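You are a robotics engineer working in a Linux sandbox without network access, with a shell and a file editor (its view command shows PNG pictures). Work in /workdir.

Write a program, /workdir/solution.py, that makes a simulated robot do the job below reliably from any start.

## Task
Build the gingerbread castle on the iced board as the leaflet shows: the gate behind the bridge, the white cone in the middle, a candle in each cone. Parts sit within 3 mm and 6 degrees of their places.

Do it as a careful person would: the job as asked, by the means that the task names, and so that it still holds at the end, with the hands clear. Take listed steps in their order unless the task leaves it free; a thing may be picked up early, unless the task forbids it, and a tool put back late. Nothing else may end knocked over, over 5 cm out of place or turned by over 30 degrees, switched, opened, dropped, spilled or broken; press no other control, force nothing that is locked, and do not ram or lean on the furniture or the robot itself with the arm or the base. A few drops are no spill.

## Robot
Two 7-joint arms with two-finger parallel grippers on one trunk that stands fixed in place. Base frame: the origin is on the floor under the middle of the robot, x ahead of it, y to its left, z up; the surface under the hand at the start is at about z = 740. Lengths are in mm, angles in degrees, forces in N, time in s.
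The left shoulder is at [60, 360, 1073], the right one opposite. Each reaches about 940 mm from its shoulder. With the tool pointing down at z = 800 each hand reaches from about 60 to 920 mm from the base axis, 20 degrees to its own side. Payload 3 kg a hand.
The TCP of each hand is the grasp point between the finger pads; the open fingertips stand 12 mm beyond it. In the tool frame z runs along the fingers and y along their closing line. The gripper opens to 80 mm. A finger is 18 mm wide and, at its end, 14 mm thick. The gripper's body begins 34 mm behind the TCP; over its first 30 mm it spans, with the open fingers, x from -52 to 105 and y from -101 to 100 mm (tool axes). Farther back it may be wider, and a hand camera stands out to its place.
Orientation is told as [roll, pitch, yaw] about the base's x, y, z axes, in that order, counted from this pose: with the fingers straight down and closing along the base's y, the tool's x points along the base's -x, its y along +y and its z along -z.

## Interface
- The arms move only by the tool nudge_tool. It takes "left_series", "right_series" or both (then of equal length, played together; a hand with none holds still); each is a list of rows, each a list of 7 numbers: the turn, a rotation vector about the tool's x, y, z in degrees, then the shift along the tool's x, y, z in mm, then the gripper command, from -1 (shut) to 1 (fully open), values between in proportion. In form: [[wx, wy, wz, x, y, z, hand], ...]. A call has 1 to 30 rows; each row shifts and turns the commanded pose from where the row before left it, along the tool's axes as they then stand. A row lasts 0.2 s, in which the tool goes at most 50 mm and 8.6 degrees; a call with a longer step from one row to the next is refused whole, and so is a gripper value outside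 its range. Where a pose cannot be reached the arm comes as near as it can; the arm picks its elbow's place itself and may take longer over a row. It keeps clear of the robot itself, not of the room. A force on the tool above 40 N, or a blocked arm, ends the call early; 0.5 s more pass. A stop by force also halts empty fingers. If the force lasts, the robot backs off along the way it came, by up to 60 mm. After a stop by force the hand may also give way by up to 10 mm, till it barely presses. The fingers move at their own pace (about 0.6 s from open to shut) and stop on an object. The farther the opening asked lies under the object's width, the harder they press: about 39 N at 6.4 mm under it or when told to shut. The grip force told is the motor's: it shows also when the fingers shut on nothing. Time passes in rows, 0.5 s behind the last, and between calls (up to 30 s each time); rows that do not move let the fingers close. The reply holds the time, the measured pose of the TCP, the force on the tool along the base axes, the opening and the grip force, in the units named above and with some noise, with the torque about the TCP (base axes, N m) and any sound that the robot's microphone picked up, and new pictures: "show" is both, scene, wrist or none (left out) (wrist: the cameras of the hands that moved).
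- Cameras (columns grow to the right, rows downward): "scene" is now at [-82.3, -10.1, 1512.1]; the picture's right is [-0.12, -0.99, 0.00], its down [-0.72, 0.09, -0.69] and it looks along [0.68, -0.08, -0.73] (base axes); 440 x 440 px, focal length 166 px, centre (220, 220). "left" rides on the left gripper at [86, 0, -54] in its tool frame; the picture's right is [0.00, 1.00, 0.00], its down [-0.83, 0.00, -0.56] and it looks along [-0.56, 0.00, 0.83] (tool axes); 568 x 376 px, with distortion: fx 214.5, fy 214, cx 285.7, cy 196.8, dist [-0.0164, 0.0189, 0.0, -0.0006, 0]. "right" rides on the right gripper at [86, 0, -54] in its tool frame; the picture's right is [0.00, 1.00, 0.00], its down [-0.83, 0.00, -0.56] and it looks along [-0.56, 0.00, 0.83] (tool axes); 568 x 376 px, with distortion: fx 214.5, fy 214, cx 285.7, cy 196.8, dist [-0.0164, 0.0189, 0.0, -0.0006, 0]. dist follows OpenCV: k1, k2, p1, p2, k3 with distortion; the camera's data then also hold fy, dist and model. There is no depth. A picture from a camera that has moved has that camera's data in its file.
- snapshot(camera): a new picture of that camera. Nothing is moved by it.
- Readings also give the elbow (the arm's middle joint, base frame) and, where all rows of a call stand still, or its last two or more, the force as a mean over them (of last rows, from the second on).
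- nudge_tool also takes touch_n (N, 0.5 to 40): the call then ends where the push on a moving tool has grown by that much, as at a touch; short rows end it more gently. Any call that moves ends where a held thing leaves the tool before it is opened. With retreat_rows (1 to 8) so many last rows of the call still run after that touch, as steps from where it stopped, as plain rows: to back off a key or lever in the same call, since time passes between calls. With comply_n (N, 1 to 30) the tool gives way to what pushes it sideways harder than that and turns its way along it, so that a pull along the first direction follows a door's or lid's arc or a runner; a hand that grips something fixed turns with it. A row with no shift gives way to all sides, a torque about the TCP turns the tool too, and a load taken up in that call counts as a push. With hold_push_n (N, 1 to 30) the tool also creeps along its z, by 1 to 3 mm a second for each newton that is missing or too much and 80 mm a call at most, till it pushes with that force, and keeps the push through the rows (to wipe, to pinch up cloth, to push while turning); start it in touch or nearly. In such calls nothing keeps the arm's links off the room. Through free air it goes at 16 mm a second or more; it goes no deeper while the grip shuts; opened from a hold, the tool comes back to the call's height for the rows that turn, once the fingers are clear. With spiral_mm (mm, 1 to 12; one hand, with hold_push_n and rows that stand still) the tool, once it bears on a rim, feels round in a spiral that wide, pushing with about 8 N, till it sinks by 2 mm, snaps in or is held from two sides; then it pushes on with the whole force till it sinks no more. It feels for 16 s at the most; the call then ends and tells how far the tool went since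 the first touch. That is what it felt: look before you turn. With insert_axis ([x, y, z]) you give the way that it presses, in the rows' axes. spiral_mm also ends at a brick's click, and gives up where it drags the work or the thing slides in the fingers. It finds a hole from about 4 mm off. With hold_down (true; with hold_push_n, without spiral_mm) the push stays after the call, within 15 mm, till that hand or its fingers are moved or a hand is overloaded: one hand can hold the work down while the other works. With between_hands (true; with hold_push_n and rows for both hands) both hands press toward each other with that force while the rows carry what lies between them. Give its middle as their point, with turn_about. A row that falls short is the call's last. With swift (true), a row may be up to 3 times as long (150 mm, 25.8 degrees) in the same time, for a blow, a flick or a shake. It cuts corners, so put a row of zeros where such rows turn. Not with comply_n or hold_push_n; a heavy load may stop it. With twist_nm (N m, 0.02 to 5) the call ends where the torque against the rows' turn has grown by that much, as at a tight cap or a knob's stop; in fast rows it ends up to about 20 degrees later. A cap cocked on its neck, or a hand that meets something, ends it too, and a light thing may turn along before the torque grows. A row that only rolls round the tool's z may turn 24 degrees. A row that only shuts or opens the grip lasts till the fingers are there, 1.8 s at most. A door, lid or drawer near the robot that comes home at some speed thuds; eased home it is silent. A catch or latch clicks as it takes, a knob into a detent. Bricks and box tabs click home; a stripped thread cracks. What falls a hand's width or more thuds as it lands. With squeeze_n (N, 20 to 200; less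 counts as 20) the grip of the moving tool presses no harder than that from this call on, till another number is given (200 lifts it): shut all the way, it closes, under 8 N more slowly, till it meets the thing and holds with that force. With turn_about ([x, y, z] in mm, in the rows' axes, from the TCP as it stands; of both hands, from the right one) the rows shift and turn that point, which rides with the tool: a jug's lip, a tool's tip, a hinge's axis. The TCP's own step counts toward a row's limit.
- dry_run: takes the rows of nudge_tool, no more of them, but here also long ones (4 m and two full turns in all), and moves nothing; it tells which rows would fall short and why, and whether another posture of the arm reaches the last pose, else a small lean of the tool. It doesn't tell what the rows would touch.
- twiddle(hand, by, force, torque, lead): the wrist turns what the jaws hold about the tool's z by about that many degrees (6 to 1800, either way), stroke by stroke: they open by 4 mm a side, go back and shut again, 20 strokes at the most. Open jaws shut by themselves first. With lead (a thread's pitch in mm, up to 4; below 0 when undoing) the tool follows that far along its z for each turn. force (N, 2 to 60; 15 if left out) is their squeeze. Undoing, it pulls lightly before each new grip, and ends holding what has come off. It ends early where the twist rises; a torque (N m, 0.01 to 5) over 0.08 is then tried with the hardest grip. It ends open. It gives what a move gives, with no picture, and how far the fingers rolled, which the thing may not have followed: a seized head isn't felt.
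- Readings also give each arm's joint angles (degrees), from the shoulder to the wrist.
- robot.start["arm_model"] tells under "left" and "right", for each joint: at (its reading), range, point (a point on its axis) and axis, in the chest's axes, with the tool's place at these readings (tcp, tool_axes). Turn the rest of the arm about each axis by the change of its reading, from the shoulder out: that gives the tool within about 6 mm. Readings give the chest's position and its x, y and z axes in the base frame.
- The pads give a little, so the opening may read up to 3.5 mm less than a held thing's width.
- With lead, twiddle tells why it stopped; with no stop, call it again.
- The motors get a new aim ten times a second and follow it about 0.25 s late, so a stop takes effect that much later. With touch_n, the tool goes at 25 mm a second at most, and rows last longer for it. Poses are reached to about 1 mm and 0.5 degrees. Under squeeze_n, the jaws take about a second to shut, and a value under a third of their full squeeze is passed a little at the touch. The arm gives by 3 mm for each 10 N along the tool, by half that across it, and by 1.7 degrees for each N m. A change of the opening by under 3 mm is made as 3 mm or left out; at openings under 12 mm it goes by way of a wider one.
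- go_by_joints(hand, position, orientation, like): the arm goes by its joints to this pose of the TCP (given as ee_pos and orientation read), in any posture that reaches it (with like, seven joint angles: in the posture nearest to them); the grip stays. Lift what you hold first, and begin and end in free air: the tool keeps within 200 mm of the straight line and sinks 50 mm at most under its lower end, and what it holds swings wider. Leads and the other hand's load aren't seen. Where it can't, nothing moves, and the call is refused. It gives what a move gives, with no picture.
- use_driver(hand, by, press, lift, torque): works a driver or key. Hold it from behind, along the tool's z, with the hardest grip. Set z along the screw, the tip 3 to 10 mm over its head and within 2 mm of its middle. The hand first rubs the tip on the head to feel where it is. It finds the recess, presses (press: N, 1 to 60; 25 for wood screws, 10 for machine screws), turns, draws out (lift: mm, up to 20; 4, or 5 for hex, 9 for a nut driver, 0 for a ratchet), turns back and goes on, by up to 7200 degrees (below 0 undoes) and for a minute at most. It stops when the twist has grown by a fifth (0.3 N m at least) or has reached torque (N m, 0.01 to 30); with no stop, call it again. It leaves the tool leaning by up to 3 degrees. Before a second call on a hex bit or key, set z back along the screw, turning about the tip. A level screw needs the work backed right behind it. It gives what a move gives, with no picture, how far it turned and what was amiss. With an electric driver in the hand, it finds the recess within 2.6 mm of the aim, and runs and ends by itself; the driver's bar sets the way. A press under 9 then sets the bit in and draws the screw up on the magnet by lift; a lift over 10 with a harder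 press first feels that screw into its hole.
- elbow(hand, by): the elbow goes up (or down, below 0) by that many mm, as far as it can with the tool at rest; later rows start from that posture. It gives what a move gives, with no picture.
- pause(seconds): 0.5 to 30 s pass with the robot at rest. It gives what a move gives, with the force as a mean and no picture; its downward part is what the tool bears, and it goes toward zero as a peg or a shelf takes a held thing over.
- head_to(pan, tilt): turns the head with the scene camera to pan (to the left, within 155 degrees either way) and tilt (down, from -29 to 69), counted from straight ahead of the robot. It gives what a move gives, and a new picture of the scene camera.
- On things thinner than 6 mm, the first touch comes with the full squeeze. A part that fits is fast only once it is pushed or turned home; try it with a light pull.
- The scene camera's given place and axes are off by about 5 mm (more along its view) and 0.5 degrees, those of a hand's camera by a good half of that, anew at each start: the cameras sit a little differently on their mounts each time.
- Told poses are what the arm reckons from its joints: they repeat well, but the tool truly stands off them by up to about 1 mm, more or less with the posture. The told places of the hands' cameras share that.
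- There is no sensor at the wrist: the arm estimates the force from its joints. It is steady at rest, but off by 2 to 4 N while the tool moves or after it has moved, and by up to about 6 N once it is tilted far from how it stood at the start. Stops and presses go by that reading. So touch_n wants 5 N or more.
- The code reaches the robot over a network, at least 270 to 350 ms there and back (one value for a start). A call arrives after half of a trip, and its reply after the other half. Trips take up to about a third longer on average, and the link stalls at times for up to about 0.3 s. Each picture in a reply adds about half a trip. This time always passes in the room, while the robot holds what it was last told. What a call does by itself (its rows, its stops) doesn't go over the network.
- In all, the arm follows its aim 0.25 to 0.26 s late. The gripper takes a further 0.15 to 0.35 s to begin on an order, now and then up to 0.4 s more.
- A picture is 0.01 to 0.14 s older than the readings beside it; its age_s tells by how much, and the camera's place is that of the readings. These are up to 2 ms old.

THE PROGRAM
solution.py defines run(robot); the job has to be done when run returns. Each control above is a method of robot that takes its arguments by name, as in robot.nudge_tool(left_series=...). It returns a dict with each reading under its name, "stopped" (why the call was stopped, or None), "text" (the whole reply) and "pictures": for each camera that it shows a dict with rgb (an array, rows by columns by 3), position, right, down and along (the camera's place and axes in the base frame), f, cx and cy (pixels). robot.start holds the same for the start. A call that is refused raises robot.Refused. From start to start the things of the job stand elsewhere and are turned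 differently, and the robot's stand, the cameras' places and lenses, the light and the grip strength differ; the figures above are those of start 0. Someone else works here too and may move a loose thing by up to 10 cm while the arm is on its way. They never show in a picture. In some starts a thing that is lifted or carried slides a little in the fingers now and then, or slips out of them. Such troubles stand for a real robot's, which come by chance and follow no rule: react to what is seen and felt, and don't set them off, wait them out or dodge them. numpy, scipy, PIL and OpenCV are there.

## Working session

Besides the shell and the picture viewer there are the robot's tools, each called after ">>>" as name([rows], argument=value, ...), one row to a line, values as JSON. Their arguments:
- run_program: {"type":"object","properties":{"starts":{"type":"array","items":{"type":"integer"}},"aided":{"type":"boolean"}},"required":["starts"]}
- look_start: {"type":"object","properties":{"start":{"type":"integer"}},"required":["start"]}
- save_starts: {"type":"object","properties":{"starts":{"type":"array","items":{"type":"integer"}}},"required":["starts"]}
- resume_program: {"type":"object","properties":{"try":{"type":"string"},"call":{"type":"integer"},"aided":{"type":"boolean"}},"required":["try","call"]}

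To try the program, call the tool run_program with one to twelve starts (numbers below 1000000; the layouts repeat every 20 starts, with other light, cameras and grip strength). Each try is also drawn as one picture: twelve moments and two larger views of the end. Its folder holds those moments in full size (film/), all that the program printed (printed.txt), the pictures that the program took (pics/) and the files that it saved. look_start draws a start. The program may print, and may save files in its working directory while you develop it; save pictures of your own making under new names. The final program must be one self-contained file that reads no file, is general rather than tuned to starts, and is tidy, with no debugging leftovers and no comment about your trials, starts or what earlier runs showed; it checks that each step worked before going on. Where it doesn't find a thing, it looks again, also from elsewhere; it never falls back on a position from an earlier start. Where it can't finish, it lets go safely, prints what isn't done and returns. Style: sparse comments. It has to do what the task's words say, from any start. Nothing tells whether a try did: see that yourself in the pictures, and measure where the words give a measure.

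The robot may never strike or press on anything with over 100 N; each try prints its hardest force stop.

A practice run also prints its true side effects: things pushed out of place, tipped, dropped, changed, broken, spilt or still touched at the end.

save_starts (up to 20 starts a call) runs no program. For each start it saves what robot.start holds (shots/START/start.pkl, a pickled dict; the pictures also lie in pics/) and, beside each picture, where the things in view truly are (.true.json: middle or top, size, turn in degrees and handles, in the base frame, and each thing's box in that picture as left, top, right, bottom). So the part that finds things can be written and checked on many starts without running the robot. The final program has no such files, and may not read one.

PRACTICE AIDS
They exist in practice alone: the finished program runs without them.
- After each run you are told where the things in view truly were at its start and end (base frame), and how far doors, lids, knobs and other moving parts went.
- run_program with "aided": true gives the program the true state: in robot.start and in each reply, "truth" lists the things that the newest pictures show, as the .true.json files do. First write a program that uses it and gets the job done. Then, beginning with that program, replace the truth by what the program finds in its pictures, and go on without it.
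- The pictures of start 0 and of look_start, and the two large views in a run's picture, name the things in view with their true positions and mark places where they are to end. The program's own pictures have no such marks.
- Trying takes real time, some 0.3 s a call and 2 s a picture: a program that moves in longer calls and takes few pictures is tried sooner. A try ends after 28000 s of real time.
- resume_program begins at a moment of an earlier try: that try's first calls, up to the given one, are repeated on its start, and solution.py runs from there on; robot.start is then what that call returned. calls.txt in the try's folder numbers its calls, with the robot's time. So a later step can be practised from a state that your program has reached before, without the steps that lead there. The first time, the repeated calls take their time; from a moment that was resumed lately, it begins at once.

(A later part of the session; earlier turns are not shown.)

```bash
cd /workdir && cat src/10_base.py src/20_shapes.py src/30_view.py
```

```text
"""Builds the gingerbread castle, guided by the hand cameras. Lengths in mm, angles in degrees."""
import collections
import contextlib
import dataclasses
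import functools
import itertools

import cv2
import numpy as np
from scipy import ndimage
from scipy.spatial.transform import Rotation

TABLE = 740.0
TRAY = TABLE + 4
ICING = TABLE + 18
CRUISE = TABLE + 250
LYING = 60.0
UP = np.array([0.0, 0.0, 1.0])
TOOL_DOWN = np.diag([-1.0, 1.0, -1.0, 1.0])
LENS = np.array([86.0, 0.0, -54.0])
LENS_AXIS = np.array([-0.56, 0.0, 0.83])
SIDE = {"left": 1, "right": -1}


class Trouble(Exception):
    """A step did not work; it may be tried again after a new look."""


# ---------------------------------------------------------------- frames

def frame(at=(0, 0, 0), yaw=0.0, pitch=0.0, roll=0.0):
    T = np.eye(4)
    T[:3, :3] = Rotation.from_euler("xyz", [roll, pitch, yaw], degrees=True).as_matrix()
    T[:3, 3] = at
    return T


def twist(v):
    """The frame of a shift v[:3] and a rotation vector v[3:]."""
    T = np.eye(4)
    T[:3, :3] = cv2.Rodrigues(np.radians(np.asarray(v[3:], float)))[0]
    T[:3, 3] = v[:3]
    return T


def untwist(T):
    return np.r_[T[:3, 3], Rotation.from_matrix(T[:3, :3]).as_rotvec(degrees=True)]


def inverse(T):
    out = np.eye(4)
    out[:3, :3] = T[:3, :3].T
    out[:3, 3] = -T[:3, :3].T @ T[:3, 3]
    return out


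def apply(T, points):
    return np.asarray(points, float) @ T[:3, :3].T + T[:3, 3]


def shifted(T, by):
    out = T.copy()
    out[:3, 3] += by
    return out


def at_height(T, z):
    return shifted(T, UP * (z - T[2, 3]))


def unit(v):
    return v / (np.linalg.norm(v, axis=-1, keepdims=True) + 1e-12)


def wrap(angle):
    return (angle + 180) % 360 - 180


def heading(v):
    return np.degrees(np.arctan2(v[1], v[0]))


def angle_between(a, b):
    return np.degrees(np.arccos(np.clip(np.dot(unit(a), unit(b)), -1, 1)))


def tilt(T):
    return angle_between(T[:3, 2], UP)


def upright(T, z):
    return frame((*T[:2, 3], z), heading(T[:3, 0]))


def tool_pose(at, yaw=0.0, pitch=0.0):
    return frame(at, yaw, pitch) @ TOOL_DOWN


def camera_pose(target, distance, yaw, pitch):
    """The tool pose from which the hand camera looks at target."""
    T = tool_pose(target, yaw, pitch)
    return shifted(T, -T[:3, :3] @ (LENS + LENS_AXIS * distance))


# ---------------------------------------------------------------- shapes

def oblong(w, d, cut=0.0):
    x, y = w / 2, d / 2
    corner = [(x, y - cut), (x - cut, y)] if cut else [(x, y)]
    half = corner + [(-a, b) for a, b in corner[::-1]]
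    return np.array(half + [(-a, -b) for a, b in half])


def circle(r, n=28):
    a = np.arange(n) * 2 * np.pi / n
    return r * np.c_[np.cos(a), np.sin(a)]


def along(a, b, step):
    n = max(1, int(round(np.linalg.norm(b - a) / step)))
    return a + ((np.arange(n) + 0.5) / n)[:, None] * (b - a)


class Solid:
    """A convex body through a stack of (height, outline) rings."""

    def __init__(self, colour, rings, at=(0, 0, 0), step=3.0):
        self.colour = colour
        V = np.array([np.c_[o, np.full(len(o), z)] for z, o in rings]) + at
        side = unit(np.cross(np.roll(V, -1, 1)[:-1] - V[:-1], V[1:] - V[:-1]))
        cap = np.broadcast_to(UP, V[:1].shape)
        faces = np.concatenate([-cap, side, cap])
        self.corners = V.reshape(-1, 3)
        self.normals = np.unique(faces.reshape(-1, 3).round(5), axis=0)
        self.offsets = (self.corners @ self.normals.T).max(0)
        self.middle = self.corners.mean(0)
        self.radius = np.linalg.norm(self.corners - self.middle, axis=1).max()
        edges = []
        for k, i in np.ndindex(V.shape[:2]):
            ends = [(V[k, (i + 1) % V.shape[1]], faces[k, i])]
            if k + 1 < len(V):
                ends.append((V[k + 1, i], side[k, i - 1]))
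            for end, other in ends:
                if np.linalg.norm(end - V[k, i]) > 1.4:
                    edges += [(p, unit(end - V[k, i]), faces[k + 1, i], other)
                              for p in along(V[k, i], end, step)]
        self.edges = np.array(edges)
        self.girth = -2 * self.distance(self.middle)
        box = np.random.default_rng(0).uniform(self.corners.min(0), self.corners.max(0), (400, 3))
        self.inner = box[self.distance(box) < -self.girth / 6][:100]

    def distance(self, points):
        return (points @ self.normals.T - self.offsets).max(-1)

    def hides(self, eye, points, grow):
        ray = points - eye
        length = np.linalg.norm(ray, axis=1)
        to = self.middle - eye
        hidden = to @ to - (ray @ to / length) ** 2 < (self.radius + 2) ** 2
        if not hidden.any():
            return hidden
        rate = ray[hidden] @ self.normals.T
        t = (self.offsets + grow - self.normals @ eye) / np.where(abs(rate) < 1e-9, 1e-9, rate)
        enter = np.where(rate < 0, t, 0).max(1)
        leave = np.where(rate >= 0, t, 9).min(1)
        hidden[hidden] = (enter < leave) & (enter < 1 - 3 / length[hidden])
        return hidden


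def block(colour, w, d, z0, z1, at=(0, 0, 0), step=3.0):
    return Solid(colour, [(z0, oblong(w, d)), (z1, oblong(w, d))], at, step)


def turned(colour, profile, n=28, step=2.0):
    return Solid(colour, [(z, circle(r, n)) for z, r in profile], step=step)


class Shape:
    """Solids with their foot at the origin, and outlines painted on upward faces."""

    def __init__(self, solids, painted=()):
        self.solids = solids
        self.edges = np.vstack([s.edges for s in solids] + [e for _, e in painted])
        self.corners = np.vstack([s.corners for s in solids] or [self.edges[:, 0]])
        self.probes = np.vstack([self.edges[:, 0]] + [s.middle for s in solids])
        self.height = self.corners[:, 2].max()
        self.middle = (self.corners.min(0) + self.corners.max(0)) / 2
        self.radius = np.linalg.norm(self.corners - self.middle, axis=1).max()
        self.colours = np.array([s.colour for s in solids for _ in s.edges] + [c for c, e in painted for _ in e])
        self.painted = np.arange(len(self.edges)) >= sum(len(s.edges) for s in solids)

    def distance(self, pose, points):
        local = apply(inverse(pose), points)
        return np.min([s.distance(local) for s in self.solids], axis=0)

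    def hides(self, pose, eye, points, grow):
        back = inverse(pose)
        eye, points = apply(back, eye), apply(back, points)
        hidden = np.zeros(len(points), bool)
        if (unit(points - eye) @ (self.middle - eye) > 0).any():
            for solid in self.solids:
                hidden |= solid.hides(eye, points, grow)
        return hidden


def rim(w, d, at, radius, side):
    """The border of a patch with round corners, for the icing inside it (side 1) or round it (side -1)."""
    arcs = np.radians(np.arange(0, 360, 90)[:, None] + np.linspace(0, 90, 4))
    centres = oblong(w - 2 * radius, d - 2 * radius)
    points = (centres[:, None] + radius * np.stack([np.cos(arcs), np.sin(arcs)], -1)).reshape(-1, 2)
    points = np.c_[points, np.zeros(len(points))] + at
    edges = [(p, unit(b - a), UP, side * np.cross(unit(b - a), UP))
             for a, b in zip(points, np.roll(points, -1, 0)) if np.linalg.norm(b - a) > 2
             for p in along(a, b, 3 if side < 0 else 8)]
    return "icing", np.array(edges)


def pad_shape(opening):
    """The borders of the dark finger pads in the tool frame."""
    edges = []
    for s in (1, -1):
        for a, b, face, out in (((9, 9.5, -3), (9, 9.5, 8), (1, 0, 0), (0, 1, 0)),
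                                ((9, 1, 9.7), (9, 8, 9.7), (1, 0, 0), (0, 0, 1))):
            a, b = (np.array([a, b]) + (0, opening / 2, 0)) * (1, s, 1)
            edges += [(p, unit(b - a), face, np.multiply(out, (1, s, 1))) for p in along(a, b, 0.7)]
    return Shape([], [("pad", np.array(edges))])


def tower_shape(w, h):
    chamfers = (0, 1.2), (0.9, 0), (h - 1.3, 0), (h, 2.6)
    body = Solid("crust", [(z, oblong(w - less, w - less, 1)) for z, less in chamfers])
    return Shape([body, turned("white", [(h, 10.5), (h + 6, 10.5), (h + 8, 8.4)])])


def panel_shape(colour, half, foot, top, centres):
    """A panel with arches of that colour painted on both faces."""
    solids = [block("crust", 99, 5.8, 0, 57.8, step=2)]
    solids += [block("crust", 9.8, 5.8, 57.8, 65.8, (x, 0, 0), 2) for x in (-33, -11, 11, 33)]
    arch = np.vstack([[(half, foot)], circle(half, 12)[:7] + (0, top - half), [(-half, foot)]])
    edges = []
    for x, side in itertools.product(centres, (1, -1)):
        points = np.insert(arch + (x, 0), 1, 2.9 * side, axis=1)
        edges += [(p, unit(b - a), (0, side, 0), np.cross((0, -1, 0), unit(a - b)))
                  for a, b in zip(points, points[1:]) for p in along(a, b, 1.5)]
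    return Shape(solids, [(colour, np.array(edges))])


def cone_shape(band):
    return Shape([turned("wafer", [(12.7, 15.3), (49.2, 6.9)]), turned(band, [(0, 16.1), (12.7, 16.1)])])


@functools.lru_cache(None)
def hand_shape(opening, whole=True):
    """The hand in the tool frame: the whole of it, or the part that its camera sees."""
    solids = [block("", 38, 202, -100, -36, step=7)]
    if whole:
        solids += [block("", 64, 64, -200, -95, step=9), block("", 26, 42, -83, -43, (-40, 0, 0), 5),
                   Solid("", [(-85, oblong(4, 28) + (93, 0)), (-66, oblong(38, 28) + (93, 0)),
                              (-48, oblong(4, 28) + (92, 0))], step=5),
                   Solid("", [(-100, oblong(4, 14) + (30, 0)), (-89, oblong(30, 14) + (38, 0)),
                              (-70, oblong(4, 14) + (82, 0))], step=6)]
    for s in (1, -1):
        def section(w, inner, outer):
            return oblong(w, outer - inner) + (0, s * (opening + inner + outer) / 2)
        solids += [Solid("", [(-9, section(18, 0, 14)), (9.5, section(18, 0, 12))]),
                   Solid("", [(-24, section(20, 14, 26)), (-8, section(18, 7, 14))]),
                   Solid("", [(-36, section(21, 11, 27)), (-23, section(20, 13, 26))])]
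    return Shape(solids)


# The castle's frame lies on the icing over the middle pocket; the bridge is on its -y side.
SPAN = 62.0
POCKET_DEPTH = 6.0
BRIDGE_AT = np.array([0.0, -91.0, 0.0])
CORNERS = [np.array([x * SPAN, y * SPAN, 0]) for x, y in ((-1, -1), (1, -1), (1, 1), (-1, 1))]
POCKETS = [(37.7, 37.7, c) for c in CORNERS] + [(49.7, 49.7, np.zeros(3)), (32, 46, BRIDGE_AT)]
MOATS = [(75.6, 21, np.array([x, -95.3, 0])) for x in (-54.4, 54.4)]
BOARD_MIDDLE = np.array([0.0, -21.9, 0.0])
BOARD = Shape([block("", 199.6, 235.4, -POCKET_DEPTH, 0, BOARD_MIDDLE, 6)],
              [rim(199.6, 235.4, BOARD_MIDDLE, 8, 1)]
              + [rim(*p, 1, -1) for p in POCKETS] + [rim(*m, 6, -1) for m in MOATS])
WATER = Shape([block("", w + 5, d + 5, -2, 0, at) for w, d, at in MOATS])
TRAY_SIZE = np.array([322.0, 270.0])
RIMS = Shape([block("", 6, 270, 0, 13, (x, 0, 0), 8) for x in (-158, 158)]
             + [block("", 322, 6, 0, 13, (0, y, 0), 8) for y in (-132, 132)])
SHAPES = {
    "keep": tower_shape(48, 105),
    "tower": tower_shape(35.9, 85),
    "wall": panel_shape("window", 6.5, 20, 42.5, (-20, 20)),
    "gate": panel_shape("dark", 12.6, 8, 41, (0,)),
    "pink cone": cone_shape("pink"),
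    "white cone": cone_shape("white"),
    "bridge": Shape([Solid("dark", [(0, oblong(29.8, 44)), (11, oblong(29.8, 44)), (16.1, oblong(28.2, 41.5))],
                           step=2)]),
    "candle": Shape([turned("blue", [(0, 2.95), (53.2, 2.95), (56, 2)], 12, 1.5)]),
}


# ---------------------------------------------------------------- pictures

GREEN = np.array([-0.29, -0.51])
NEUTRAL = (np.zeros(2), 135.0)


def chroma(rgb):
    level = np.log(rgb + 10)
    return level[..., 0] - level[..., 1], level[..., 2] - level[..., 1]


def ramp(x, none, full):
    return np.clip((x - none) / (full - none), 0, 1)


def colours(rgb, balance):
    """How far each pixel has each of the colours, from 0 to 1."""
    cast, level = balance
    red, blue = chroma(rgb)
    red, blue, light = red - cast[0], blue - cast[1], rgb.mean(-1) / level
    tint = np.hypot(red, blue)
    green = ramp(red, -0.06, -0.18) * ramp(blue, -0.1, -0.3)
    return {
        "green": green,
        "icing": green * ramp(light, 0.35, 0.6),
        "blue": ramp(blue - red, 0.15, 0.4) * ramp(red, 0.05, -0.1),
        "crust": ramp(red, 0.25, 0.36) * ramp(blue, -0.1, -0.22) * ramp(light, 1.35, 1.1),
        "wafer": ramp(blue, -0.12, -0.42) * ramp(red, -0.05, 0.08) * ramp(red, 0.42, 0.32),
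        "pink": ramp(red + blue, 0.25, 0.45) * ramp(blue, -0.05, 0.05),
        "cocoa": ramp(light, 0.75, 0.55) * ramp(red, 0.06, 0.15) * ramp(blue, -0.22, -0.13) * ramp(blue, 0.14, 0.06),
        "dark": ramp(light, 0.8, 0.5) * ramp(red, -0.12, 0.04),
        "white": ramp(tint, 0.2, 0.1) * ramp(light, 0.7, 1.0),
        "window": ramp(blue, -0.55, -0.7) * ramp(red, 0.0, 0.1),
        "pad": ramp(light, 0.95, 0.6) * ramp(tint, 0.3, 0.2),
    }


def lookup(image, pixels):
    """Interpolated values of an image at pixels; zero outside it."""
    flat = pixels.reshape(-1, 2).astype(np.float32)
    rows = np.zeros((-(-max(len(flat), 1) // 512) * 512, 2), np.float32)
    rows[:len(flat)] = flat
    values = cv2.remap(image, rows.reshape(-1, 512, 2), None, cv2.INTER_LINEAR)
    return values.reshape(len(rows), -1)[:len(flat)].reshape(pixels.shape[:-1] + image.shape[2:])


class View:
    """A picture, the pose of its camera and the hand that shows in it."""

    def __init__(self, picture, pose, balance=NEUTRAL, tool=None, opening=None):
        self.rgb = np.asarray(picture["rgb"], np.float32)
        self.light = (self.rgb / 255) ** 2.2
        self.size = np.array(self.rgb.shape[1::-1])
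        self.focal = np.array([picture["f"], picture.get("fy", picture["f"])])
        self.centre = np.array([picture["cx"], picture["cy"]]) - 0.5
        self.dist = np.asarray(picture.get("dist", np.zeros(5)), float)
        self.pose, self.tool, self.opening = pose, tool, opening
        self.hand = [] if tool is None else [(hand_shape(round(opening), False), tool)]
        self.set_balance(balance)

    def set_balance(self, balance):
        self.balance = balance
        self.maps = {k: np.float32(m) for k, m in colours(cv2.GaussianBlur(self.rgb, (0, 0), 0.6), balance).items()}

    def filled(self, colour):
        """How far each pixel looks like the inside of a body with that outline colour."""
        own = np.maximum(self.maps["cocoa" if colour == "dark" else colour], self.maps["window"] * (colour == "crust"))
        return ramp(own, 0.55, 0.8) if colour == "wafer" else ramp(own, 0.15, 0.5)

    @property
    def eye(self):
        return self.pose[:3, 3]

    def project(self, points):
        """Pixels of world points; those out of the lens's field land far outside the picture."""
        P = (points - self.eye) @ self.pose[:3, :3]
        depth = np.maximum(P[..., 2], 1e-3)
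        x, y = np.clip(P[..., 0] / depth, -2, 2), np.clip(P[..., 1] / depth, -2, 2)
        k1, k2, p1, p2, k3 = self.dist
        r = x * x + y * y
        gain = 1 + r * (k1 + r * (k2 + r * k3))
        u = x * gain + 2 * p1 * x * y + p2 * (r + 2 * x * x)
        v = y * gain + 2 * p2 * x * y + p1 * (r + 2 * y * y)
        return np.stack([u, v], -1) * self.focal + self.centre

    def inside(self, pixels, margin=0):
        return ((pixels >= margin) & (pixels <= self.size - 1 - margin)).all(-1)

    def blind(self, others):
        """The pixels that the hand and these shapes cover."""
        mask = np.zeros(self.rgb.shape[:2], np.uint8)
        for shape, pose in [*self.hand, *others]:
            for solid in shape.solids:
                points = apply(pose, solid.edges[:, 0])
                points = points[(points - self.eye) @ self.pose[:3, 2] > 5]
                if len(points):
                    cv2.fillConvexPoly(mask, cv2.convexHull(np.int32(self.project(points).round())), 1)
        return cv2.dilate(mask, np.ones((3, 3), np.uint8))

    def warmth(self, others):
        """Two maps: how far each pixel that is not covered has the table's warm colour, and which those are."""
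        open_ = 1 - self.blind(others)
        red, blue = np.moveaxis(self.rgb[..., ::2] * np.exp(-self.balance[0]), -1, 0)
        return np.float32(np.dstack([ramp(red - blue, 15, 50) * open_, open_]))

    def sees(self, points, others=(), margin=2):
        seen = self.inside(self.project(points), margin)
        for shape, pose in others:
            seen[seen] = ~shape.hides(pose, self.eye, points[seen], 1.0)
        return seen


def told_pose(picture):
    pose = np.eye(4)
    pose[:3, :3] = Rotation.from_matrix(np.c_[picture["right"], picture["down"], picture["along"]]).as_matrix()
    pose[:3, 3] = picture["position"]
    return pose
```

```bash
cd /workdir && cat src/65_scene.py
```

```text
# ---------------------------------------------------------------- keeping track of things

SURVEY = ((0, -5, 310), (-60, 20, 290), (60, 10, 290), (-45, -5, 260), (100, 0, 260), (0, 28, 260))
SWEEPS = (0, -60, 60, -130)
FAMILIES = (["keep"], ["tower"], ["wall", "gate"], ["white cone", "pink cone"], ["bridge"], ["candle"])
RESTING = (0.8, 0.8, 0.6, 0.4, 0.4, 1)


class Scene:
    """Knows where the board and the parts are, and moves the hands about to find that out."""

    def __init__(self, robot):
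        self.robot = robot
        self.arms = [Arm(robot, name) for name in ("right", "left")]
        self.places = leaflet()
        self.board = self.room = None
        self.unfound, self.misses = collections.Counter(), 0
        self.things, self.sites, self.trays, self.sockets, self.traces, self.unchecked = [], [], [], [], [], []

    @property
    def loose(self):
        return [t for t in self.things if not t.place]

    def bodies(self, but=None):
        return [t.body for t in self.things if t is not but]

    def obstacles(self, but=None):
        return self.bodies(but) + [(BOARD, self.board)] + [(RIMS, tray) for tray in self.trays]

    @property
    def centre(self):
        return apply(self.board, BOARD_MIDDLE)

    def set_board(self, pose):
        for thing in self.things:
            if thing.place:
                thing.pose = pose @ inverse(self.board) @ thing.pose
        self.board = pose

    def forget(self, thing):
        self.things.remove(thing)
        if thing.place:
            thing.place.thing = None

    def held(self, thing):
        return any(arm.load is thing for arm in self.arms)

    def lose(self, thing):
        if not self.held(thing):
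            self.forget(thing)
            self.traces.append(thing.middle)

    def lacking(self):
        known = collections.Counter(t.kind for t in self.things)
        return collections.Counter({kind: part.count for kind, part in PARTS.items()}) - known

    def route(self, arm, start, goal):
        """Poses from start to goal that keep the hand and its load above all things and off the door."""
        points = hand_shape(80).corners
        if arm.load:
            points = np.vstack([points, apply(arm.hold, arm.load.shape.corners) + (0, 0, 12)])
        a, b = start[:2, 3], goal[:2, 3]
        top = TRAY + max([64] + [SHAPES[kind].height for kind in self.lacking()])
        for thing in self.things:
            at = thing.middle[:2]
            nearest = a + (b - a) * np.clip((at - a) @ (b - a) / ((b - a) @ (b - a) + 1e-6), 0, 1)
            if thing is not arm.load and np.linalg.norm(at - nearest) < (170 if thing.place else 270):
                top = max(top, thing.top)
        z = top + 25 - min((points @ p[2, :3]).min() for p in arm.between(start, goal, 999, 15) + [start])
        ends = [at_height(p, max(z, p[2, 3])) for p in (start, goal)]
        path = ends
        for aside in range(20, 200, 20):
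            way = [p for leg in zip(path, path[1:]) for p in arm.between(*leg, 25)]
            if min(map(self.room.gap, way)) > min(20, *map(self.room.gap, ends)) - 3:
                break
            path = [ends[0], *(shifted(p, (-aside / 3, -aside, 0)) for p in ends), ends[1]]
        return (path if start[2, 3] < z - 3 else path[1:]) + ([goal] if goal[2, 3] < z else [])

    def travel(self, arm, goal, short=False):
        """Goes to goal, or with short only to over it, once the other arm is out of the way."""
        self.make_way(arm)
        path = self.route(arm, arm.tool, goal)
        top = max(p[2, 3] for p in path)
        if path[0][2, 3] > arm.tool[2, 3] and np.allclose(path[0][:2], arm.tool[:2]):
            arm.move(path.pop(0))
        arm.straighten()
        down = len(path) > 1 and goal[2, 3] < top - 25
        arm.move(*(path[:-1] if down else path))
        arm.straighten()
        if down and not short:
            arm.move(goal)

    def park(self, arm):
        if not arm.parked:
            arm.move(*self.route(arm, arm.tool, arm.home))

    def make_way(self, arm):
        for other in self.arms:
            if other is not arm:
                self.park(other)

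    def look_at(self, arm, target, turn, pitch, distance):
        """A view of target from about that side, steepness and distance, as the reach allows."""
        for share, k in itertools.product((1, 0.5, 0), sorted(range(7, -10, -1), key=abs)):
            yaw = arm.bearing(target) + share * turn * arm.side * (1 - 0.1 * max(k, 0))
            pose = camera_pose(target, distance + 8 * k, yaw, pitch - 6 * k)
            pose = at_height(pose, max(p[2, 3] for p in self.route(arm, pose, pose)))
            pose = shifted(pose, (0, min(0, self.room.gap(pose) - 30), 0))
            if arm.effort(pose) < arm.STRAIN:
                if arm.load is None:
                    self.make_way(arm)
                    self.rise(arm)
                    arm.asked = 80
                self.travel(arm, pose)
                return arm.look()
        raise Trouble("a place to look at is out of reach")

    def rise(self, arm):
        clear = self.route(arm, arm.tool, arm.tool)[0]
        if clear[2, 3] > arm.tool[2, 3] + 10:
            arm.move(clear)

    def nearest_arm(self, point):
        return min(self.arms, key=lambda arm: np.linalg.norm(point[:2] - arm.shoulder[:2]))

    def find_board(self):
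        pictures = self.robot.start["pictures"]
        views = [View(pictures["scene"], told_pose(pictures["scene"]))]
        views += [View(pictures[arm.name], arm.tool @ arm.mount, NEUTRAL, arm.tool, arm.opening) for arm in self.arms]
        turns = [(0, 50), (-25, 45), (25, 45), (0, 65), (0, 35)]
        while True:
            self.board, score = spot_board(views[0], (600, 0), 440)
            if score < 0.4:
                self.board, score = max((spot_board(v, (600, 0), 440) for v in views), key=lambda found: found[1])
            if score >= 0.4:
                break
            if not turns:
                raise Trouble("the board was not found")
            pan, down = turns.pop(0)
            picture = self.robot.head_to(pan=pan, tilt=down)["pictures"]["scene"]
            views[0] = View(picture, told_pose(picture))
        self.room = Room(views, self.centre)
        for arm in self.arms:
            arm.room = self.room

    def calibrate(self, arm):
        """Finds how the camera sits on the hand, and its colour cast, from the board and the finger pads."""
        for turns in ((60, 0, -60), (-45, 10, 45), (30, -10, -70)):
            views = [self.look_at(arm, self.centre, turn, -5 if abs(turn) > 20 else -15, 240) for turn in turns]
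            icing = np.vstack([v.rgb[v.maps["icing"] > 0.8] for v in views])
            if len(icing) < 5000:
                continue
            balance = np.median(chroma(icing), axis=1) - GREEN, np.median(icing.mean(1))
            for view in views:
                view.set_balance(balance)
            guess, _ = spot_board(views[1], self.centre, 160)
            fit = Fit(views, [(BOARD, guess)], (20, 20, 0.3, 0.05, 0.05, 5), self.bodies(),
                      (10, 10, 6, 4, 2.5, 2, 2), lens_sigma=(4, 4, 6, 0.7, 0.7, 0.7))
            self.set_board(upright(fit.pose, ICING))
            if fit.share > 0.55:
                arm.mount, arm.balance = arm.mount @ fit.lens, balance
                return
        raise Trouble(f"the {arm.name} camera could not be set by the board")

    def refit(self, views, thing, sigma=(20, 20, 0.02, 0.02, 0.02, 20), reaches=(4, 2.5, 2), but=None):
        if PARTS[thing.kind].symmetry > 4 and not thing.lying:
            sigma = (*sigma[:5], 0.01)
        return Fit(views, [thing.body], sigma, self.obstacles(but or thing), reaches, thing.level)

    def settle(self, views, thing):
        """Fits a roughly known loose thing to the views, at rest on the table, a tray or the icing."""
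        guesses, sigma = [thing], (20, 20, 1.5, 0.02, 0.02, 20)
        if thing.lying:
            guesses, sigma = [thing, Thing(thing.kind, end_for_end(thing.kind, thing.pose))], (20, 20, 5, 3, 8, 20)
        fit = max((self.refit(views, guess, sigma, reaches, thing) for guess in guesses
                   for reaches in ((4, 2.5, 2), (12, 8, 4, 2.5, 2))), key=lambda fit: fit.share)
        thing.pose = fit.pose
        if thing.lying:
            return fit
        floor = min((TABLE, TRAY, ICING), key=lambda z: abs(z - thing.foot) - 2 * (z == TRAY))
        thing.pose = shifted(thing.pose, UP * (floor - thing.foot))
        fit = self.refit(views, thing)
        thing.pose = fit.pose
        return fit

    def search_places(self, views):
        """Adds the lacking things that have fallen into their places, all the way or not."""
        for place in self.places:
            if self.lacking()[place.kind] and not place.thing and all(p.thing for p in place.on):
                seat, part = self.board @ place.pose, PARTS[place.kind]
                fits = [self.refit(views, Thing(place.kind, shifted(seat, UP * z)), part.play, (5, 3, 2))
                        for z in range(0, max(part.perch, part.entry - 20) + 1, 4)]
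                fit = max(fits, key=lambda fit: fit.share)
                thing = Thing(place.kind, fit.pose)
                if fit.plain and has_room(thing, self.loose):
                    self.things.append(thing)
                    if np.linalg.norm((fit.pose - seat)[:3, 3]) < 4:
                        thing.pose, thing.place, place.thing = seat, place, thing
                        self.unchecked.append(place)

    def search_kinds(self, space, kinds, lying):
        """Adds the lacking things of one shape that show in the space, standing or lying."""
        shape, symmetry, trials, found = SHAPES[kinds[0]], PARTS[kinds[0]].symmetry, [], []
        rests = [frame(yaw=yaw) for yaw in ([0] if symmetry > 4 else range(0, 180 if symmetry == 2 else 90, 6))]
        groups = [shape.solids[:1]]
        if lying and "cone" in kinds[0]:
            groups = [SHAPES[kind].solids for kind in self.lacking().keys() & kinds]
            rests = [frame(UP * 17, yaw, 100) for yaw in range(0, 360, 12)]
        elif lying:
            rests = [frame(UP * (PARTS[kinds[0]].width / 2 + z), yaw, 90) for yaw in range(0, 180, 6) for z in (0, 12)]
        for pose in [pose for solids in groups for pose in space.candidates(solids, rests, self.bodies())]:
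            if gap_between(shape, pose, self.bodies()) > -6:
                thing = Thing(identify(space.views, kinds[0], pose, self.bodies())[0], pose)
                trials.append((thing, self.settle(space.views, thing)))
        for thing, fit in sorted(trials, key=lambda trial: -trial[1].share):
            plain = fit.plain and (fit.share > 0.5 or not lying) and self.room.from_leaflet(thing.middle) > 20
            if self.lacking().keys() & kinds and plain and has_room(thing, self.things):
                self.things.append(thing)
                found.append(thing)
        return found

    def search(self, views, centre):
        """Adds the lacking things that show in the views; gives them, and those of them that are unclear."""
        space, found, unsure = Search(views, centre, self.board), [], []
        for lying, kinds in itertools.product((False, True), FAMILIES):
            if not lying or PARTS[kinds[0]].side_grasps and len(self.sites) == 2:
                while self.lacking().keys() & kinds and (more := self.search_kinds(space, kinds, lying)):
                    found += more
        for thing in found:
            thing.pose = self.refit(views, thing).pose
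            thing.kind, thing.pose, sure = identify(views, thing.kind, thing.pose, self.bodies(thing))
            if not sure:
                unsure.append(thing)
        counts = collections.Counter(t.kind for t in self.things)
        return found, unsure + [t for t in found if counts[t.kind] > PARTS[t.kind].count]

    def review(self, views, but=None):
        """Forgets the things that should show plainly in the views and do not."""
        gone = []
        for thing in self.things:
            near = [v for v in views if np.linalg.norm(thing.middle - v.eye) < 380]
            near = [v for v in near if v.sees(thing.middle[None], (), 20)]
            colour, area = presence(near, *thing.body, self.obstacles(thing))
            if thing is not but and area > 40 and colour < 0.25:
                fit = self.refit(near, thing, RESTING, (3, 2))
                if fit.extent > 25 and fit.share < 0.15:
                    gone.append(thing)
        for thing in gone:
            self.lose(thing)
        return gone

    def survey(self, centre):
        """Looks round centre from three sides, and from more while things there are unclear."""
        arm, views, found = self.nearest_arm(centre), [], []
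        for side in SURVEY:
            views.append(self.look_at(arm, np.r_[centre[:2], ICING], *side))
            if len(views) >= 3:
                for thing in found:
                    self.forget(thing)
                self.review(views)
                self.search_places(views)
                found, unsure = self.search(views, centre)
                if not unsure:
                    break
        tray, score = spot_tray(views, centre, self.bodies())
        if score > 0.25 + 0.2 * (len(self.trays) > 1):
            self.trays = [other for other in self.trays if np.linalg.norm((other - tray)[:3, 3]) > 250] + [tray]
        return found

    def get_to_know(self):
        if not self.sites:
            self.find_board()
        for arm in self.arms[len(self.sites):]:
            self.calibrate(arm)
            site = self.centre + (0, 315 * arm.side, 0)
            self.sockets += [(t.kind, t.pose) for t in self.survey(site) if PARTS[t.kind].socket]
            self.sites.append(site)

    def find_lacking(self):
        """Looks where things were last seen, then all over the table; after a miss, from nearer or farther."""
        ahead = SWEEPS[self.misses % len(SWEEPS)]
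        self.misses += 1
        for centre in [*self.traces[::-1][:2], *(site + (ahead, 0, 0) for site in (self.centre, *self.sites))]:
            if self.lacking():
                self.survey(centre)
        self.traces, self.unfound = [], self.lacking()
        if self.unfound:
            raise Trouble("not found: " + ", ".join(self.unfound))
        self.misses = 0

    def follow_board(self, views):
        def fit_at(pose, sigma, reaches):
            castle = [(t.shape, pose @ inverse(self.board) @ t.pose) for t in self.things if t.place]
            return Fit(views, [(BOARD, pose), *castle], sigma, [t.body for t in self.loose], reaches)
        fit = fit_at(upright(self.board, ICING), (0.7, 0.7, 0.5, 0.08, 0.08, 0.15), (3, 2, 2))
        if fit.share < 0.4:
            guesses = [self.board] + [spot_board(v, self.centre, 180)[0] for v in views]
            fits = [fit_at(upright(g, ICING), (8, 8, 0.5, 0.08, 0.08, 4), (12, 10, 6, 4, 2.5, 2)) for g in guesses]
            best = max(fits, key=lambda fit: fit.share)
            if best.share > 0.45:
                fit = best
            elif fit.share < max(0.22, best.share - 0.05):
                raise Trouble("the board is not where it was")
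        self.set_board(fit.pose)

    def verify(self, thing, views, marks):
        """Tells if a placed part sits straight and, with marks, is the right one and way round; else notes how."""
        part, seated = PARTS[thing.kind], self.refit(views, thing, RESTING, (3, 2))
        guesses = [(shifted(thing.pose, UP * z), part.play) for z in range(0, part.perch + 1, 4)]
        if thing.kind == "bridge":
            guesses += [(thing.pose @ frame((0, 1.5 * s, 3), roll=8 * s), (0.7, 0.7, 0.5, 1, 1, 1)) for s in (1, -1)]
        free = max((self.refit(views, Thing(thing.kind, pose), sigma, (5, 3, 2), thing) for pose, sigma in guesses),
                   key=lambda fit: fit.support)
        off = np.linalg.norm(apply(free.pose, thing.shape.middle) - thing.middle)
        turn = np.linalg.norm(untwist(inverse(thing.pose) @ free.pose)[3:])
        askew = max(off / 3, turn / 6) > (part.good if thing.place.redone < 2 else 1)
        kind, pose, sure = identify(views, thing.kind, thing.pose, self.obstacles(thing))
        sure &= kind not in ("wall", "gate")  # in the castle their faces show only at a graze
        if askew and free.support > 1.2 * seated.support + 6 and free.share > max(0.35, seated.share + 0.05):
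            thing.pose = free.pose
        elif marks and sure and (kind != thing.kind or not np.allclose(pose, thing.pose)):
            thing.kind, thing.pose = kind, pose
        else:
            return True
        thing.place.redone += 1
        thing.place.thing = thing.place = None
        return False

    def inspect(self):
        """Looks at the castle from three sides for parts that are gone or sit wrong; new ones are checked closer."""
        arm = self.nearest_arm(self.centre)
        sides = (0, 0, 270), (-65, 10, 270), (65, 10, 270)
        views = [self.look_at(arm, self.board[:3, 3] + UP * 50, *side) for side in sides]
        self.follow_board(views)
        self.review(views)
        new, self.unchecked, wrong = self.unchecked, [], []
        for place in self.places[::-1]:
            if place.thing and not any(other.thing and place in other.on for other in self.places):
                if not self.verify(place.thing, views + place.close_ups * (place in new), place in new):
                    wrong.append(place.kind)
        if wrong:
            raise Trouble("not sitting right: " + ", ".join(wrong))
```

```bash
cd /workdir && cat src/70_build.py
```

```text
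# ---------------------------------------------------------------- the job

HELD = (0.5, 0.4, 0.4, 0.4, 0.6, 0.5)
SLID = (0.6, 0.4, 3, 0.4, 1.2, 0.5)
SWUNG = (1.5, 0.4, 3, 0.4, 4, 0.5)
MEETING = (470, 0, 1010)
PULL = 38
NUDGES = [(0, 0), (0, 0), (0, 1.2), (0, -1.2), (1.2, 0), (-1.2, 0), (1.3, 1.3), (-1.3, -1.3), (1.3, -1.3), (-1.3, 1.3)]


class Builder(Scene):
    def __init__(self, robot):
        super().__init__(robot)
        self.failures = collections.Counter()
        self.job, self.begun = None, False

    def burden(self, arm, thing, grasp):
        return 3 * max(0, self.failures[arm, thing.kind, grasp] - 1) + 0.5 * arm.parked

    def within_reach(self, place):
        """Tells whether an arm that can get hold of the part will also be at ease at its place."""
        part, arms = PARTS[place.kind], self.arms
        built = [(SHAPES[p.kind], self.board @ p.pose) for p in self.places if p.step < place.step]
        if part.socket:
            arms = [self.nearest_arm(pose[:3, 3]) for kind, pose in self.sockets if kind == place.kind][:1] or arms
        return any(stance(arm, part, self.board @ place.pose, grasp, part.after, built, part.slack).cost < 20
                   for grasp in part.grasps for arm in arms)

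    def pull_board(self):
        """Draws the empty board a little nearer, with the fingertips in its middle pocket."""
        arm = self.nearest_arm(self.centre)
        self.follow_board([self.look_at(arm, self.centre, 0, 0, 240)])
        tools = [self.board @ tool_pose(UP * 8.5, yaw) for yaw in range(0, 360, 90)]
        tool = min(tools, key=lambda pose: abs(arm.angles(pose)[3]))
        arm.asked = 0
        self.travel(arm, shifted(tool, UP * 20))
        if arm.reach(tool):
            arm.feel(shifted(tool, (-PULL - 13, 0, 0)), pace=4, force=20)
            self.set_board(shifted(self.board, (min(0, (arm.tool - tool)[0, 3] + 13), 0, 0)))
        arm.move(shifted(arm.tool, (4, 0, 0)), shifted(arm.tool, (4, 0, 30)), pace=10)
        self.follow_board([self.look_at(arm, self.centre, 0, 0, 240)])

    def rests(self, thing, near):
        """Free poses on the trays where a part can be left, the nearest first."""
        part, others = PARTS[thing.kind], self.bodies(thing)
        if part.socket:
            poses, room = [pose for kind, pose in self.sockets if PARTS[kind].socket == part.socket], 3
        else:
            yaws = [0] if part.symmetry > 4 else range(0, 360 // part.symmetry, 45)
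            spots = list(itertools.product(np.linspace(-114, 114, 7), np.linspace(-90, 90, 7), [TRAY - TABLE]))
            poses, room = [tray @ frame(spot, yaw) for tray in self.trays for spot in spots for yaw in yaws], 25
            others += [(SHAPES[kind], pose) for kind, pose in self.sockets]
        poses.sort(key=lambda pose: np.linalg.norm((pose - near)[:3, 3]))
        return (pose for pose in poses if gap_between(thing.shape, pose, others, room) >= room)

    def plan_direct(self, things, target):
        best = Transfer(np.inf)
        for thing in things:
            plan = plan_transfer(self.arms, thing, [target], self.obstacles(thing), self.burden, best.cost)
            best = plan if plan.arm else best
        return best

    def plan_relay(self, things, target, onward):
        """A transfer to a free spot of a tray; with onward, one from where the part can be taken to target."""
        best = Transfer(np.inf)
        for thing in things:
            others, patience = self.obstacles(thing), 16
            if best.cost < 6 or thing.lying or not self.plan_direct([thing], thing.pose).arm:
                continue
            for rest in itertools.islice(self.rests(thing, target), 96):
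                more, patience = 0.0, patience - (best.arm is not None)
                if onward:
                    left = Thing(thing.kind, rest)
                    more = plan_transfer(self.arms, left, [target], others, self.burden, best.cost).cost
                if more < best.cost:
                    first = plan_transfer(self.arms, thing, [rest], others, self.burden, best.cost - more)
                    best = dataclasses.replace(first, cost=first.cost + more) if first.arm else best
                if best.cost < 6 or not patience:
                    break
        return best

    def plan_raising(self, thing, place):
        """For a part that lies: a transfer to where the other hand takes it by its top, and that hand's transfer."""
        best, others = Transfer(np.inf), self.obstacles(thing)
        goals = [(place, [self.board @ place.pose])] * (thing.kind == place.kind)
        goals.append((None, list(itertools.islice(self.rests(thing, self.board), 60))))
        for (giver, taker), swing, lean in itertools.product((self.arms, self.arms[::-1]), (0, 35, -35), (45, 55)):
            held = frame(MEETING, 90 * taker.side + swing, lean) @ frame(-thing.shape.middle)
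            rolled = [held @ frame(yaw=yaw) for yaw in range(0, 360, 90)]
            first = plan_transfer([giver], thing, rolled, others, self.burden, best.cost)
            for goal, targets in goals if first.arm else ():
                hand = hand_shape(PARTS[thing.kind].after), shifted(first.put.tool, 5 * held[:3, 2])
                cost = first.cost + 30 * (goal is None)
                second = plan_transfer([taker], Thing(thing.kind, first.put.pose), targets, [hand, *others],
                                       self.burden, best.cost - cost)
                if second.arm:
                    then = dataclasses.replace(second, thing=thing, place=goal)
                    best = dataclasses.replace(first, cost=cost + second.cost, then=then)
        return best

    def plan_tipping(self, thing):
        """For a cone that lies: a transfer that leaves it leaning on its rim, from where it tips upright."""
        radius, best = (PARTS[thing.kind].width / 2, 0, 0), Transfer(np.inf)
        for rest in itertools.islice(self.rests(thing, shifted(thing.pose, (-80, 0, 0))), 0, 40, 4):
            targets = [rest @ frame(yaw=yaw) @ frame(radius, pitch=lean) @ inverse(frame(radius))
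                       for yaw in range(0, 360, 60) for lean in (24, 32)]
            best = plan_transfer(self.arms, thing, targets, self.obstacles(thing), self.burden)
            if best.arm:
                break
        return best

    def plan_clearing(self, things):
        """A transfer that takes a close neighbour away from one of the things."""
        neighbours = [other for other in self.loose if other not in things]
        pairs = [(other.middle - thing.middle, other) for thing in things for other in neighbours]
        for offset, other in sorted(pairs, key=lambda pair: np.linalg.norm(pair[0])):
            if np.linalg.norm(offset) < 100 and self.failures[other] < 2:
                plan = self.plan_relay([other], shifted(other.pose, 100 * unit(offset)), False)
                if plan.arm:
                    return plan
        return Transfer(np.inf)

    def plan(self, place):
        """A transfer that the arm can follow: to the place, or to a tray where that has to come first."""
        target = self.board @ place.pose
        things = self.in_the_way(place)[:1] or [t for t in self.loose if t.kind == place.kind]
        fitting = things[0].kind == place.kind
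        for _ in range(12):
            plan = self.plan_direct(things if fitting else [], target)
            plan.place = place
            if plan.cost > (100 if PARTS[place.kind].socket else 30):
                relay = self.plan_relay(things, target, fitting)
                plan = relay if relay.cost + 15 < plan.cost else plan
            for thing in things:
                if thing.lying and not plan.arm:
                    plan = self.plan_tipping(thing) if "cone" in thing.kind else self.plan_raising(thing, place)
            plan = plan if plan.arm else self.plan_clearing(things)
            if not plan.arm:
                break
            self.make_way(plan.arm)
            ends = [[shifted(s.tool, UP * 130), s.tool, shifted(s.tool, UP * 130)] for s in (plan.pick, plan.put)]
            if plan.arm.can_follow(ends[0] + ends[1]):
                return plan
            self.failures[plan.arm, plan.thing.kind, plan.grasp] += 6
        raise Trouble(f"there is no way to bring a {place.kind} to its place")

    def confirm(self, thing, view):
        near = self.refit([view], thing, (0.5, 0.5, 0.5, 0.02, 0.02, 0.7), (3, 2))
        wide = self.refit([view], thing, (3, 3, 0.6, 0.02, 0.02, 1.5), (8, 4, 2.5, 2))
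        fit = wide if wide.share > near.share + 0.1 else near
        if fit.extent > 12:
            if fit.share < 0.25:
                self.lose(thing)
                raise Trouble(f"the {thing.kind} is not where it was")
            thing.pose = fit.pose

    def expect_all(self, view, but=None):
        for gone in self.review([view], but):
            raise Trouble(f"a {gone.kind} is not where it was")

    def grip(self, arm, thing, grasp, away):
        """Goes for a thing, from that far away, and shuts the hand on it."""
        part, goal = PARTS[thing.kind], thing.pose @ grasp
        try:
            if not arm.reach(shifted(goal, away - 10 * unit(away)), goal):
                self.lose(thing)
                raise Trouble(f"the hand met something on its way to the {thing.kind}")
            if not self.held(thing):
                self.confirm(thing, arm.look())
            if np.linalg.norm((thing.pose @ grasp - arm.tool)[:3, 3]) > 4:
                raise Trouble(f"the {thing.kind} is not between the fingers")
            if thing.lying and thing.kind == "candle":  # only fingertips that touch the ground get round it
                arm.feel(shifted(arm.tool, -UP * 8), pace=1)
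            off = untwist(inverse(arm.tool) @ thing.pose @ grasp)
            arm.set_opening(0)
            if abs(arm.opening - part.width + 1) > 3:
                self.lose(thing)
                raise Trouble(f"the {thing.kind} was not gripped")
        except Trouble:
            arm.set_opening(part.before)
            arm.move(shifted(arm.tool, away), pace=15)
            raise
        arm.load, arm.hold = thing, twist(off * (1, 0, 1, 0, 1, 0)) @ inverse(grasp)

    def pick(self, plan):
        arm, thing, tool = plan.arm, plan.thing, plan.pick.tool
        thing.pose = plan.pick.pose
        self.rise(arm)
        arm.asked = PARTS[thing.kind].before
        away = UP * (max(thing.top + 32, *(t.top + 22 for t in self.loose)) - tool[2, 3])
        self.travel(arm, shifted(tool, away))
        grasp, view = inverse(thing.pose) @ tool, arm.look()
        self.confirm(thing, view)
        self.expect_all(view, thing)
        if thing.lying and thing.kind == "candle":
            guess, thing.pose = thing.pose, identify([view], thing.kind, thing.pose, [])[1]
            if thing.pose is not guess:
                raise Trouble("the candle lies the other way round")
        self.grip(arm, thing, grasp, away)
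        arm.move(shifted(arm.tool, UP * 20), pace=8)

    def hand_over(self, first, second):
        giver, taker, thing = first.arm, second.arm, first.thing
        self.travel(giver, first.put.tool)
        self.follow_load(giver, giver.look())
        thing.pose = thing.pose @ inverse(first.put.pose) @ second.pick.pose
        grasp, away = inverse(second.pick.pose) @ second.pick.tool, 70 * thing.pose[:3, 2]
        taker.asked = PARTS[thing.kind].before
        taker.move(*(shifted(thing.pose @ grasp, k * away) for k in (2, 1)))
        self.confirm(thing, taker.look())
        self.grip(taker, thing, grasp, away)
        giver.load, self.job = None, second
        giver.set_opening(PARTS[thing.kind].after)
        taker.move(shifted(taker.tool, away), pace=10)

    def follow_load(self, arm, view):
        """Finds how the load sits in the hand; it may have slid down between the fingers."""
        thing, about = arm.load, frame(arm.tool[:3, 3], arm.angles(arm.tool)[2])

        def fit_at(drop, sigma, reaches):
            body = thing.shape, shifted(thing.pose, -UP * drop)
            return Fit([view], [body], sigma, self.obstacles(thing), reaches, about)
        fit = fit_at(0, HELD, (3, 2))
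        if fit.extent < 12:
            return
        for sigma in (SLID, SWUNG):
            if fit.share > 0.75:
                return
            slid = max((fit_at(drop, sigma, (6, 3, 2)) for drop in range(-6, 34, 3)), key=lambda fit: fit.share)
            if slid.share > max(0.4 + fit.share / 2, fit.share + 0.15):
                fit, thing.pose, arm.hold = slid, slid.pose, inverse(arm.tool) @ slid.pose
        if fit.share < 0.2 and presence([view], *thing.body, [])[0] < 0.3:
            raise Trouble(f"the {thing.kind} is not seen in the hand")

    def align(self, arm, target, place, height):
        """Holds the load at about that height over its target, and gives the target as last seen."""
        on_board = inverse(self.board) @ target
        for _ in range(6):
            view = arm.look()
            self.follow_load(arm, view)
            if place:
                self.follow_board([view])
                target = self.board @ on_board
            if place and place.kind == "candle":
                cone = self.refit([view], place.on[0].thing, (1.5, 1.5, 0.3, 0.02, 0.02, 1), (3, 2, 2))
                target = shifted(target, (cone.pose - target)[:3, 3] * (1, 1, 0) * cone.plain)
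            off, turn = (arm.load.pose - target)[:3, 3], untwist(inverse(target) @ arm.load.pose)[3:]
            beside = np.linalg.norm(off[:2])
            if abs(off[2] - height) < 8 and beside < 2 and np.linalg.norm(turn) < 1.5:
                return target
            goal = shifted(target, UP * height) @ inverse(arm.hold)
            if beside > 20:
                self.travel(arm, goal, short=True)
                continue
            way = [at_height(goal, max(goal[2, 3], arm.tool[2, 3]))] * int(beside > 4)
            way += [shifted(goal, UP * 20)] * int(off[2] > height + 30)
            if way:
                arm.move(*way, pace=25)
            if not arm.reach(goal):
                arm.move(shifted(arm.tool, UP * 20), pace=8)
        raise Trouble(f"the {arm.load.kind} does not come to rest over its place")

    def lower(self, arm, target, entry):
        """Lowers the load into its seat, as far as the hand has room, and tells whether it got there."""
        thing, part = arm.load, PARTS[arm.load.kind]
        seated = target @ inverse(arm.hold)
        short, gap = room_for(seated, part.after, self.obstacles(thing), part.slack)
        if gap < 1:
            raise Trouble(f"the hand has no room to set the {thing.kind} in")
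        goal = shifted(seated, UP * (short or -1.5))
        if arm.reach(shifted(seated, UP * (entry + 5))):
            arm.move(shifted(seated, UP * (entry + 2.5)), pace=5)
            for force in part.pushes:
                last = shifted(goal, UP * max(0, arm.tool[2, 3] - goal[2, 3] - 1))
                arm.feel(last, goal, force=force, pace=2 if entry < 20 else 4)
                if (arm.tool - seated)[2, 3] < short + part.leeway:
                    return True
        arm.move(at_height(arm.tool, max(seated[2, 3] + entry + 12, arm.tool[2, 3] + 8)), pace=8)
        return False

    def put(self, arm, target, place=None):
        thing, part = arm.load, PARTS[arm.load.kind]
        entry = part.entry if place else part.socket
        for attempt in range(6):
            if attempt % 2 == 0:
                self.travel(arm, shifted(target, UP * (entry + 14)) @ inverse(arm.hold), short=True)
            target = self.align(arm, target, place, entry + 12)
            nudge = NUDGES[self.failures[place or thing] % len(NUDGES)]
            self.failures[place or thing] += 1
            if self.lower(arm, target @ frame((*nudge, 0)), entry):
                break
        else:
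            raise Trouble(f"the {thing.kind} does not go in")
        arm.load, thing.place = None, place
        thing.pose = upright(target, TRAY) if 15 < tilt(target) < LYING else target
        if place:
            place.thing = thing
            self.unchecked.append(place)
        arm.set_opening(part.after)
        arm.move(shifted(arm.tool, UP * 12), at_height(arm.tool, max(thing.top + 32, arm.tool[2, 3] + 20)), pace=15)
        view = arm.look()
        if place:
            self.follow_board([view])
            place.close_ups = [view] * (thing.kind == "bridge")
        self.expect_all(view)

    def deliver(self):
        if self.job.then:
            self.hand_over(self.job, self.job.then)
        self.put(self.job.arm, self.board @ self.job.seat, self.job.place)
        self.job = None

    def aside(self, arm):
        """The stance in which the load can be left on a tray; if there is none, the one in which it was taken."""
        thing, part = arm.load, PARTS[arm.load.kind]
        best = Stance(np.inf)
        for rest in itertools.islice(self.rests(thing, thing.pose), 200):
            other = stance(arm, part, rest, inverse(arm.hold), part.after, self.obstacles(thing), part.slack, best.cost)
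            best = other if other.cost < best.cost else best
        return self.job.pick if best.pose is None else best

    def let_go(self, arm):
        """Lowers the load by feel alone, over a free spot if there is one, and opens the hand."""
        thing = arm.load
        with contextlib.suppress(Trouble):
            self.travel(arm, self.aside(arm).tool, short=True)
        arm.feel(at_height(arm.tool, TABLE), pace=5, force=8)
        arm.load = None
        self.lose(thing)
        arm.set_opening(PARTS[thing.kind].after)

    def free_hands(self, setbacks):
        """Deals with a load left in a hand; the more setbacks it has had, the less is asked."""
        for arm in self.arms:
            thing, arm.load = arm.load, None
            if thing:
                arm.set_opening(0)
                if arm.opening < 2.5:
                    self.lose(thing)
                    continue
                arm.load = thing
                if setbacks < 2:
                    self.deliver()
                elif setbacks < 4 and not self.job.then:
                    self.put(arm, self.aside(arm).pose)
                else:
                    self.let_go(arm)

    def in_the_way(self, place):
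        return [t for t in self.loose if gap_between(SHAPES[place.kind], self.board @ place.pose, [t.body]) < 5]

    def next_place(self):
        def order(place):
            x, _, z = (self.board @ place.pose)[:3, 3]
            return place.step, round(z - self.board[2, 3], -1), not self.in_the_way(place), -x
        return min((p for p in self.places if not p.thing), key=order, default=None)

    def work(self):
        """Sets the parts in, and looks the castle over after each step of the leaflet."""
        if not self.begun:
            self.begun = True
            if not all(self.within_reach(place) for place in self.places if place.step < 5):
                self.pull_board()
        while (place := self.next_place()) or self.unchecked:
            if self.unchecked and (not place or place.step > self.unchecked[-1].step):
                self.inspect()
            elif self.lacking() - self.unfound or not any(t.kind == place.kind for t in self.loose):
                self.find_lacking()
            else:
                self.job = self.plan(place)
                last = self.job.then or self.job
                last.seat = inverse(self.board) @ last.put.pose
                self.pick(self.job)
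                self.deliver()

    def build(self):
        setbacks = collections.Counter()
        while sum(setbacks.values()) < 30 and max(setbacks.values(), default=0) < 5:
            try:
                self.get_to_know()
                self.free_hands(self.job.setbacks if self.job else 0)
                return self.work()
            except Trouble as trouble:
                print(f"Setback: {trouble}.")
                setbacks[str(trouble), sum(p.thing is not None for p in self.places)] += 1
                if self.job:
                    self.job.setbacks += 1
                    self.failures[self.job.arm, self.job.thing.kind, self.job.grasp] += 1

    def finish(self):
        """Leaves the hands empty and clear, and says what is not done."""
        for setbacks in (2, 4):
            with contextlib.suppress(Trouble):
                self.free_hands(setbacks)
        for arm in self.arms if self.room else ():
            with contextlib.suppress(Trouble):
                self.park(arm)
        missing = collections.Counter(p.kind for p in self.places if not p.thing)
        if missing:
            print("Not done, not in place:", ", ".join(f"{n} x {kind}" for kind, n in missing.items()))
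        else:
            print("The castle is built" + (", but its last parts are not checked." if self.unchecked else "."))


def run(robot):
    builder = Builder(robot)
    try:
        builder.build()
    finally:
        builder.finish()
```

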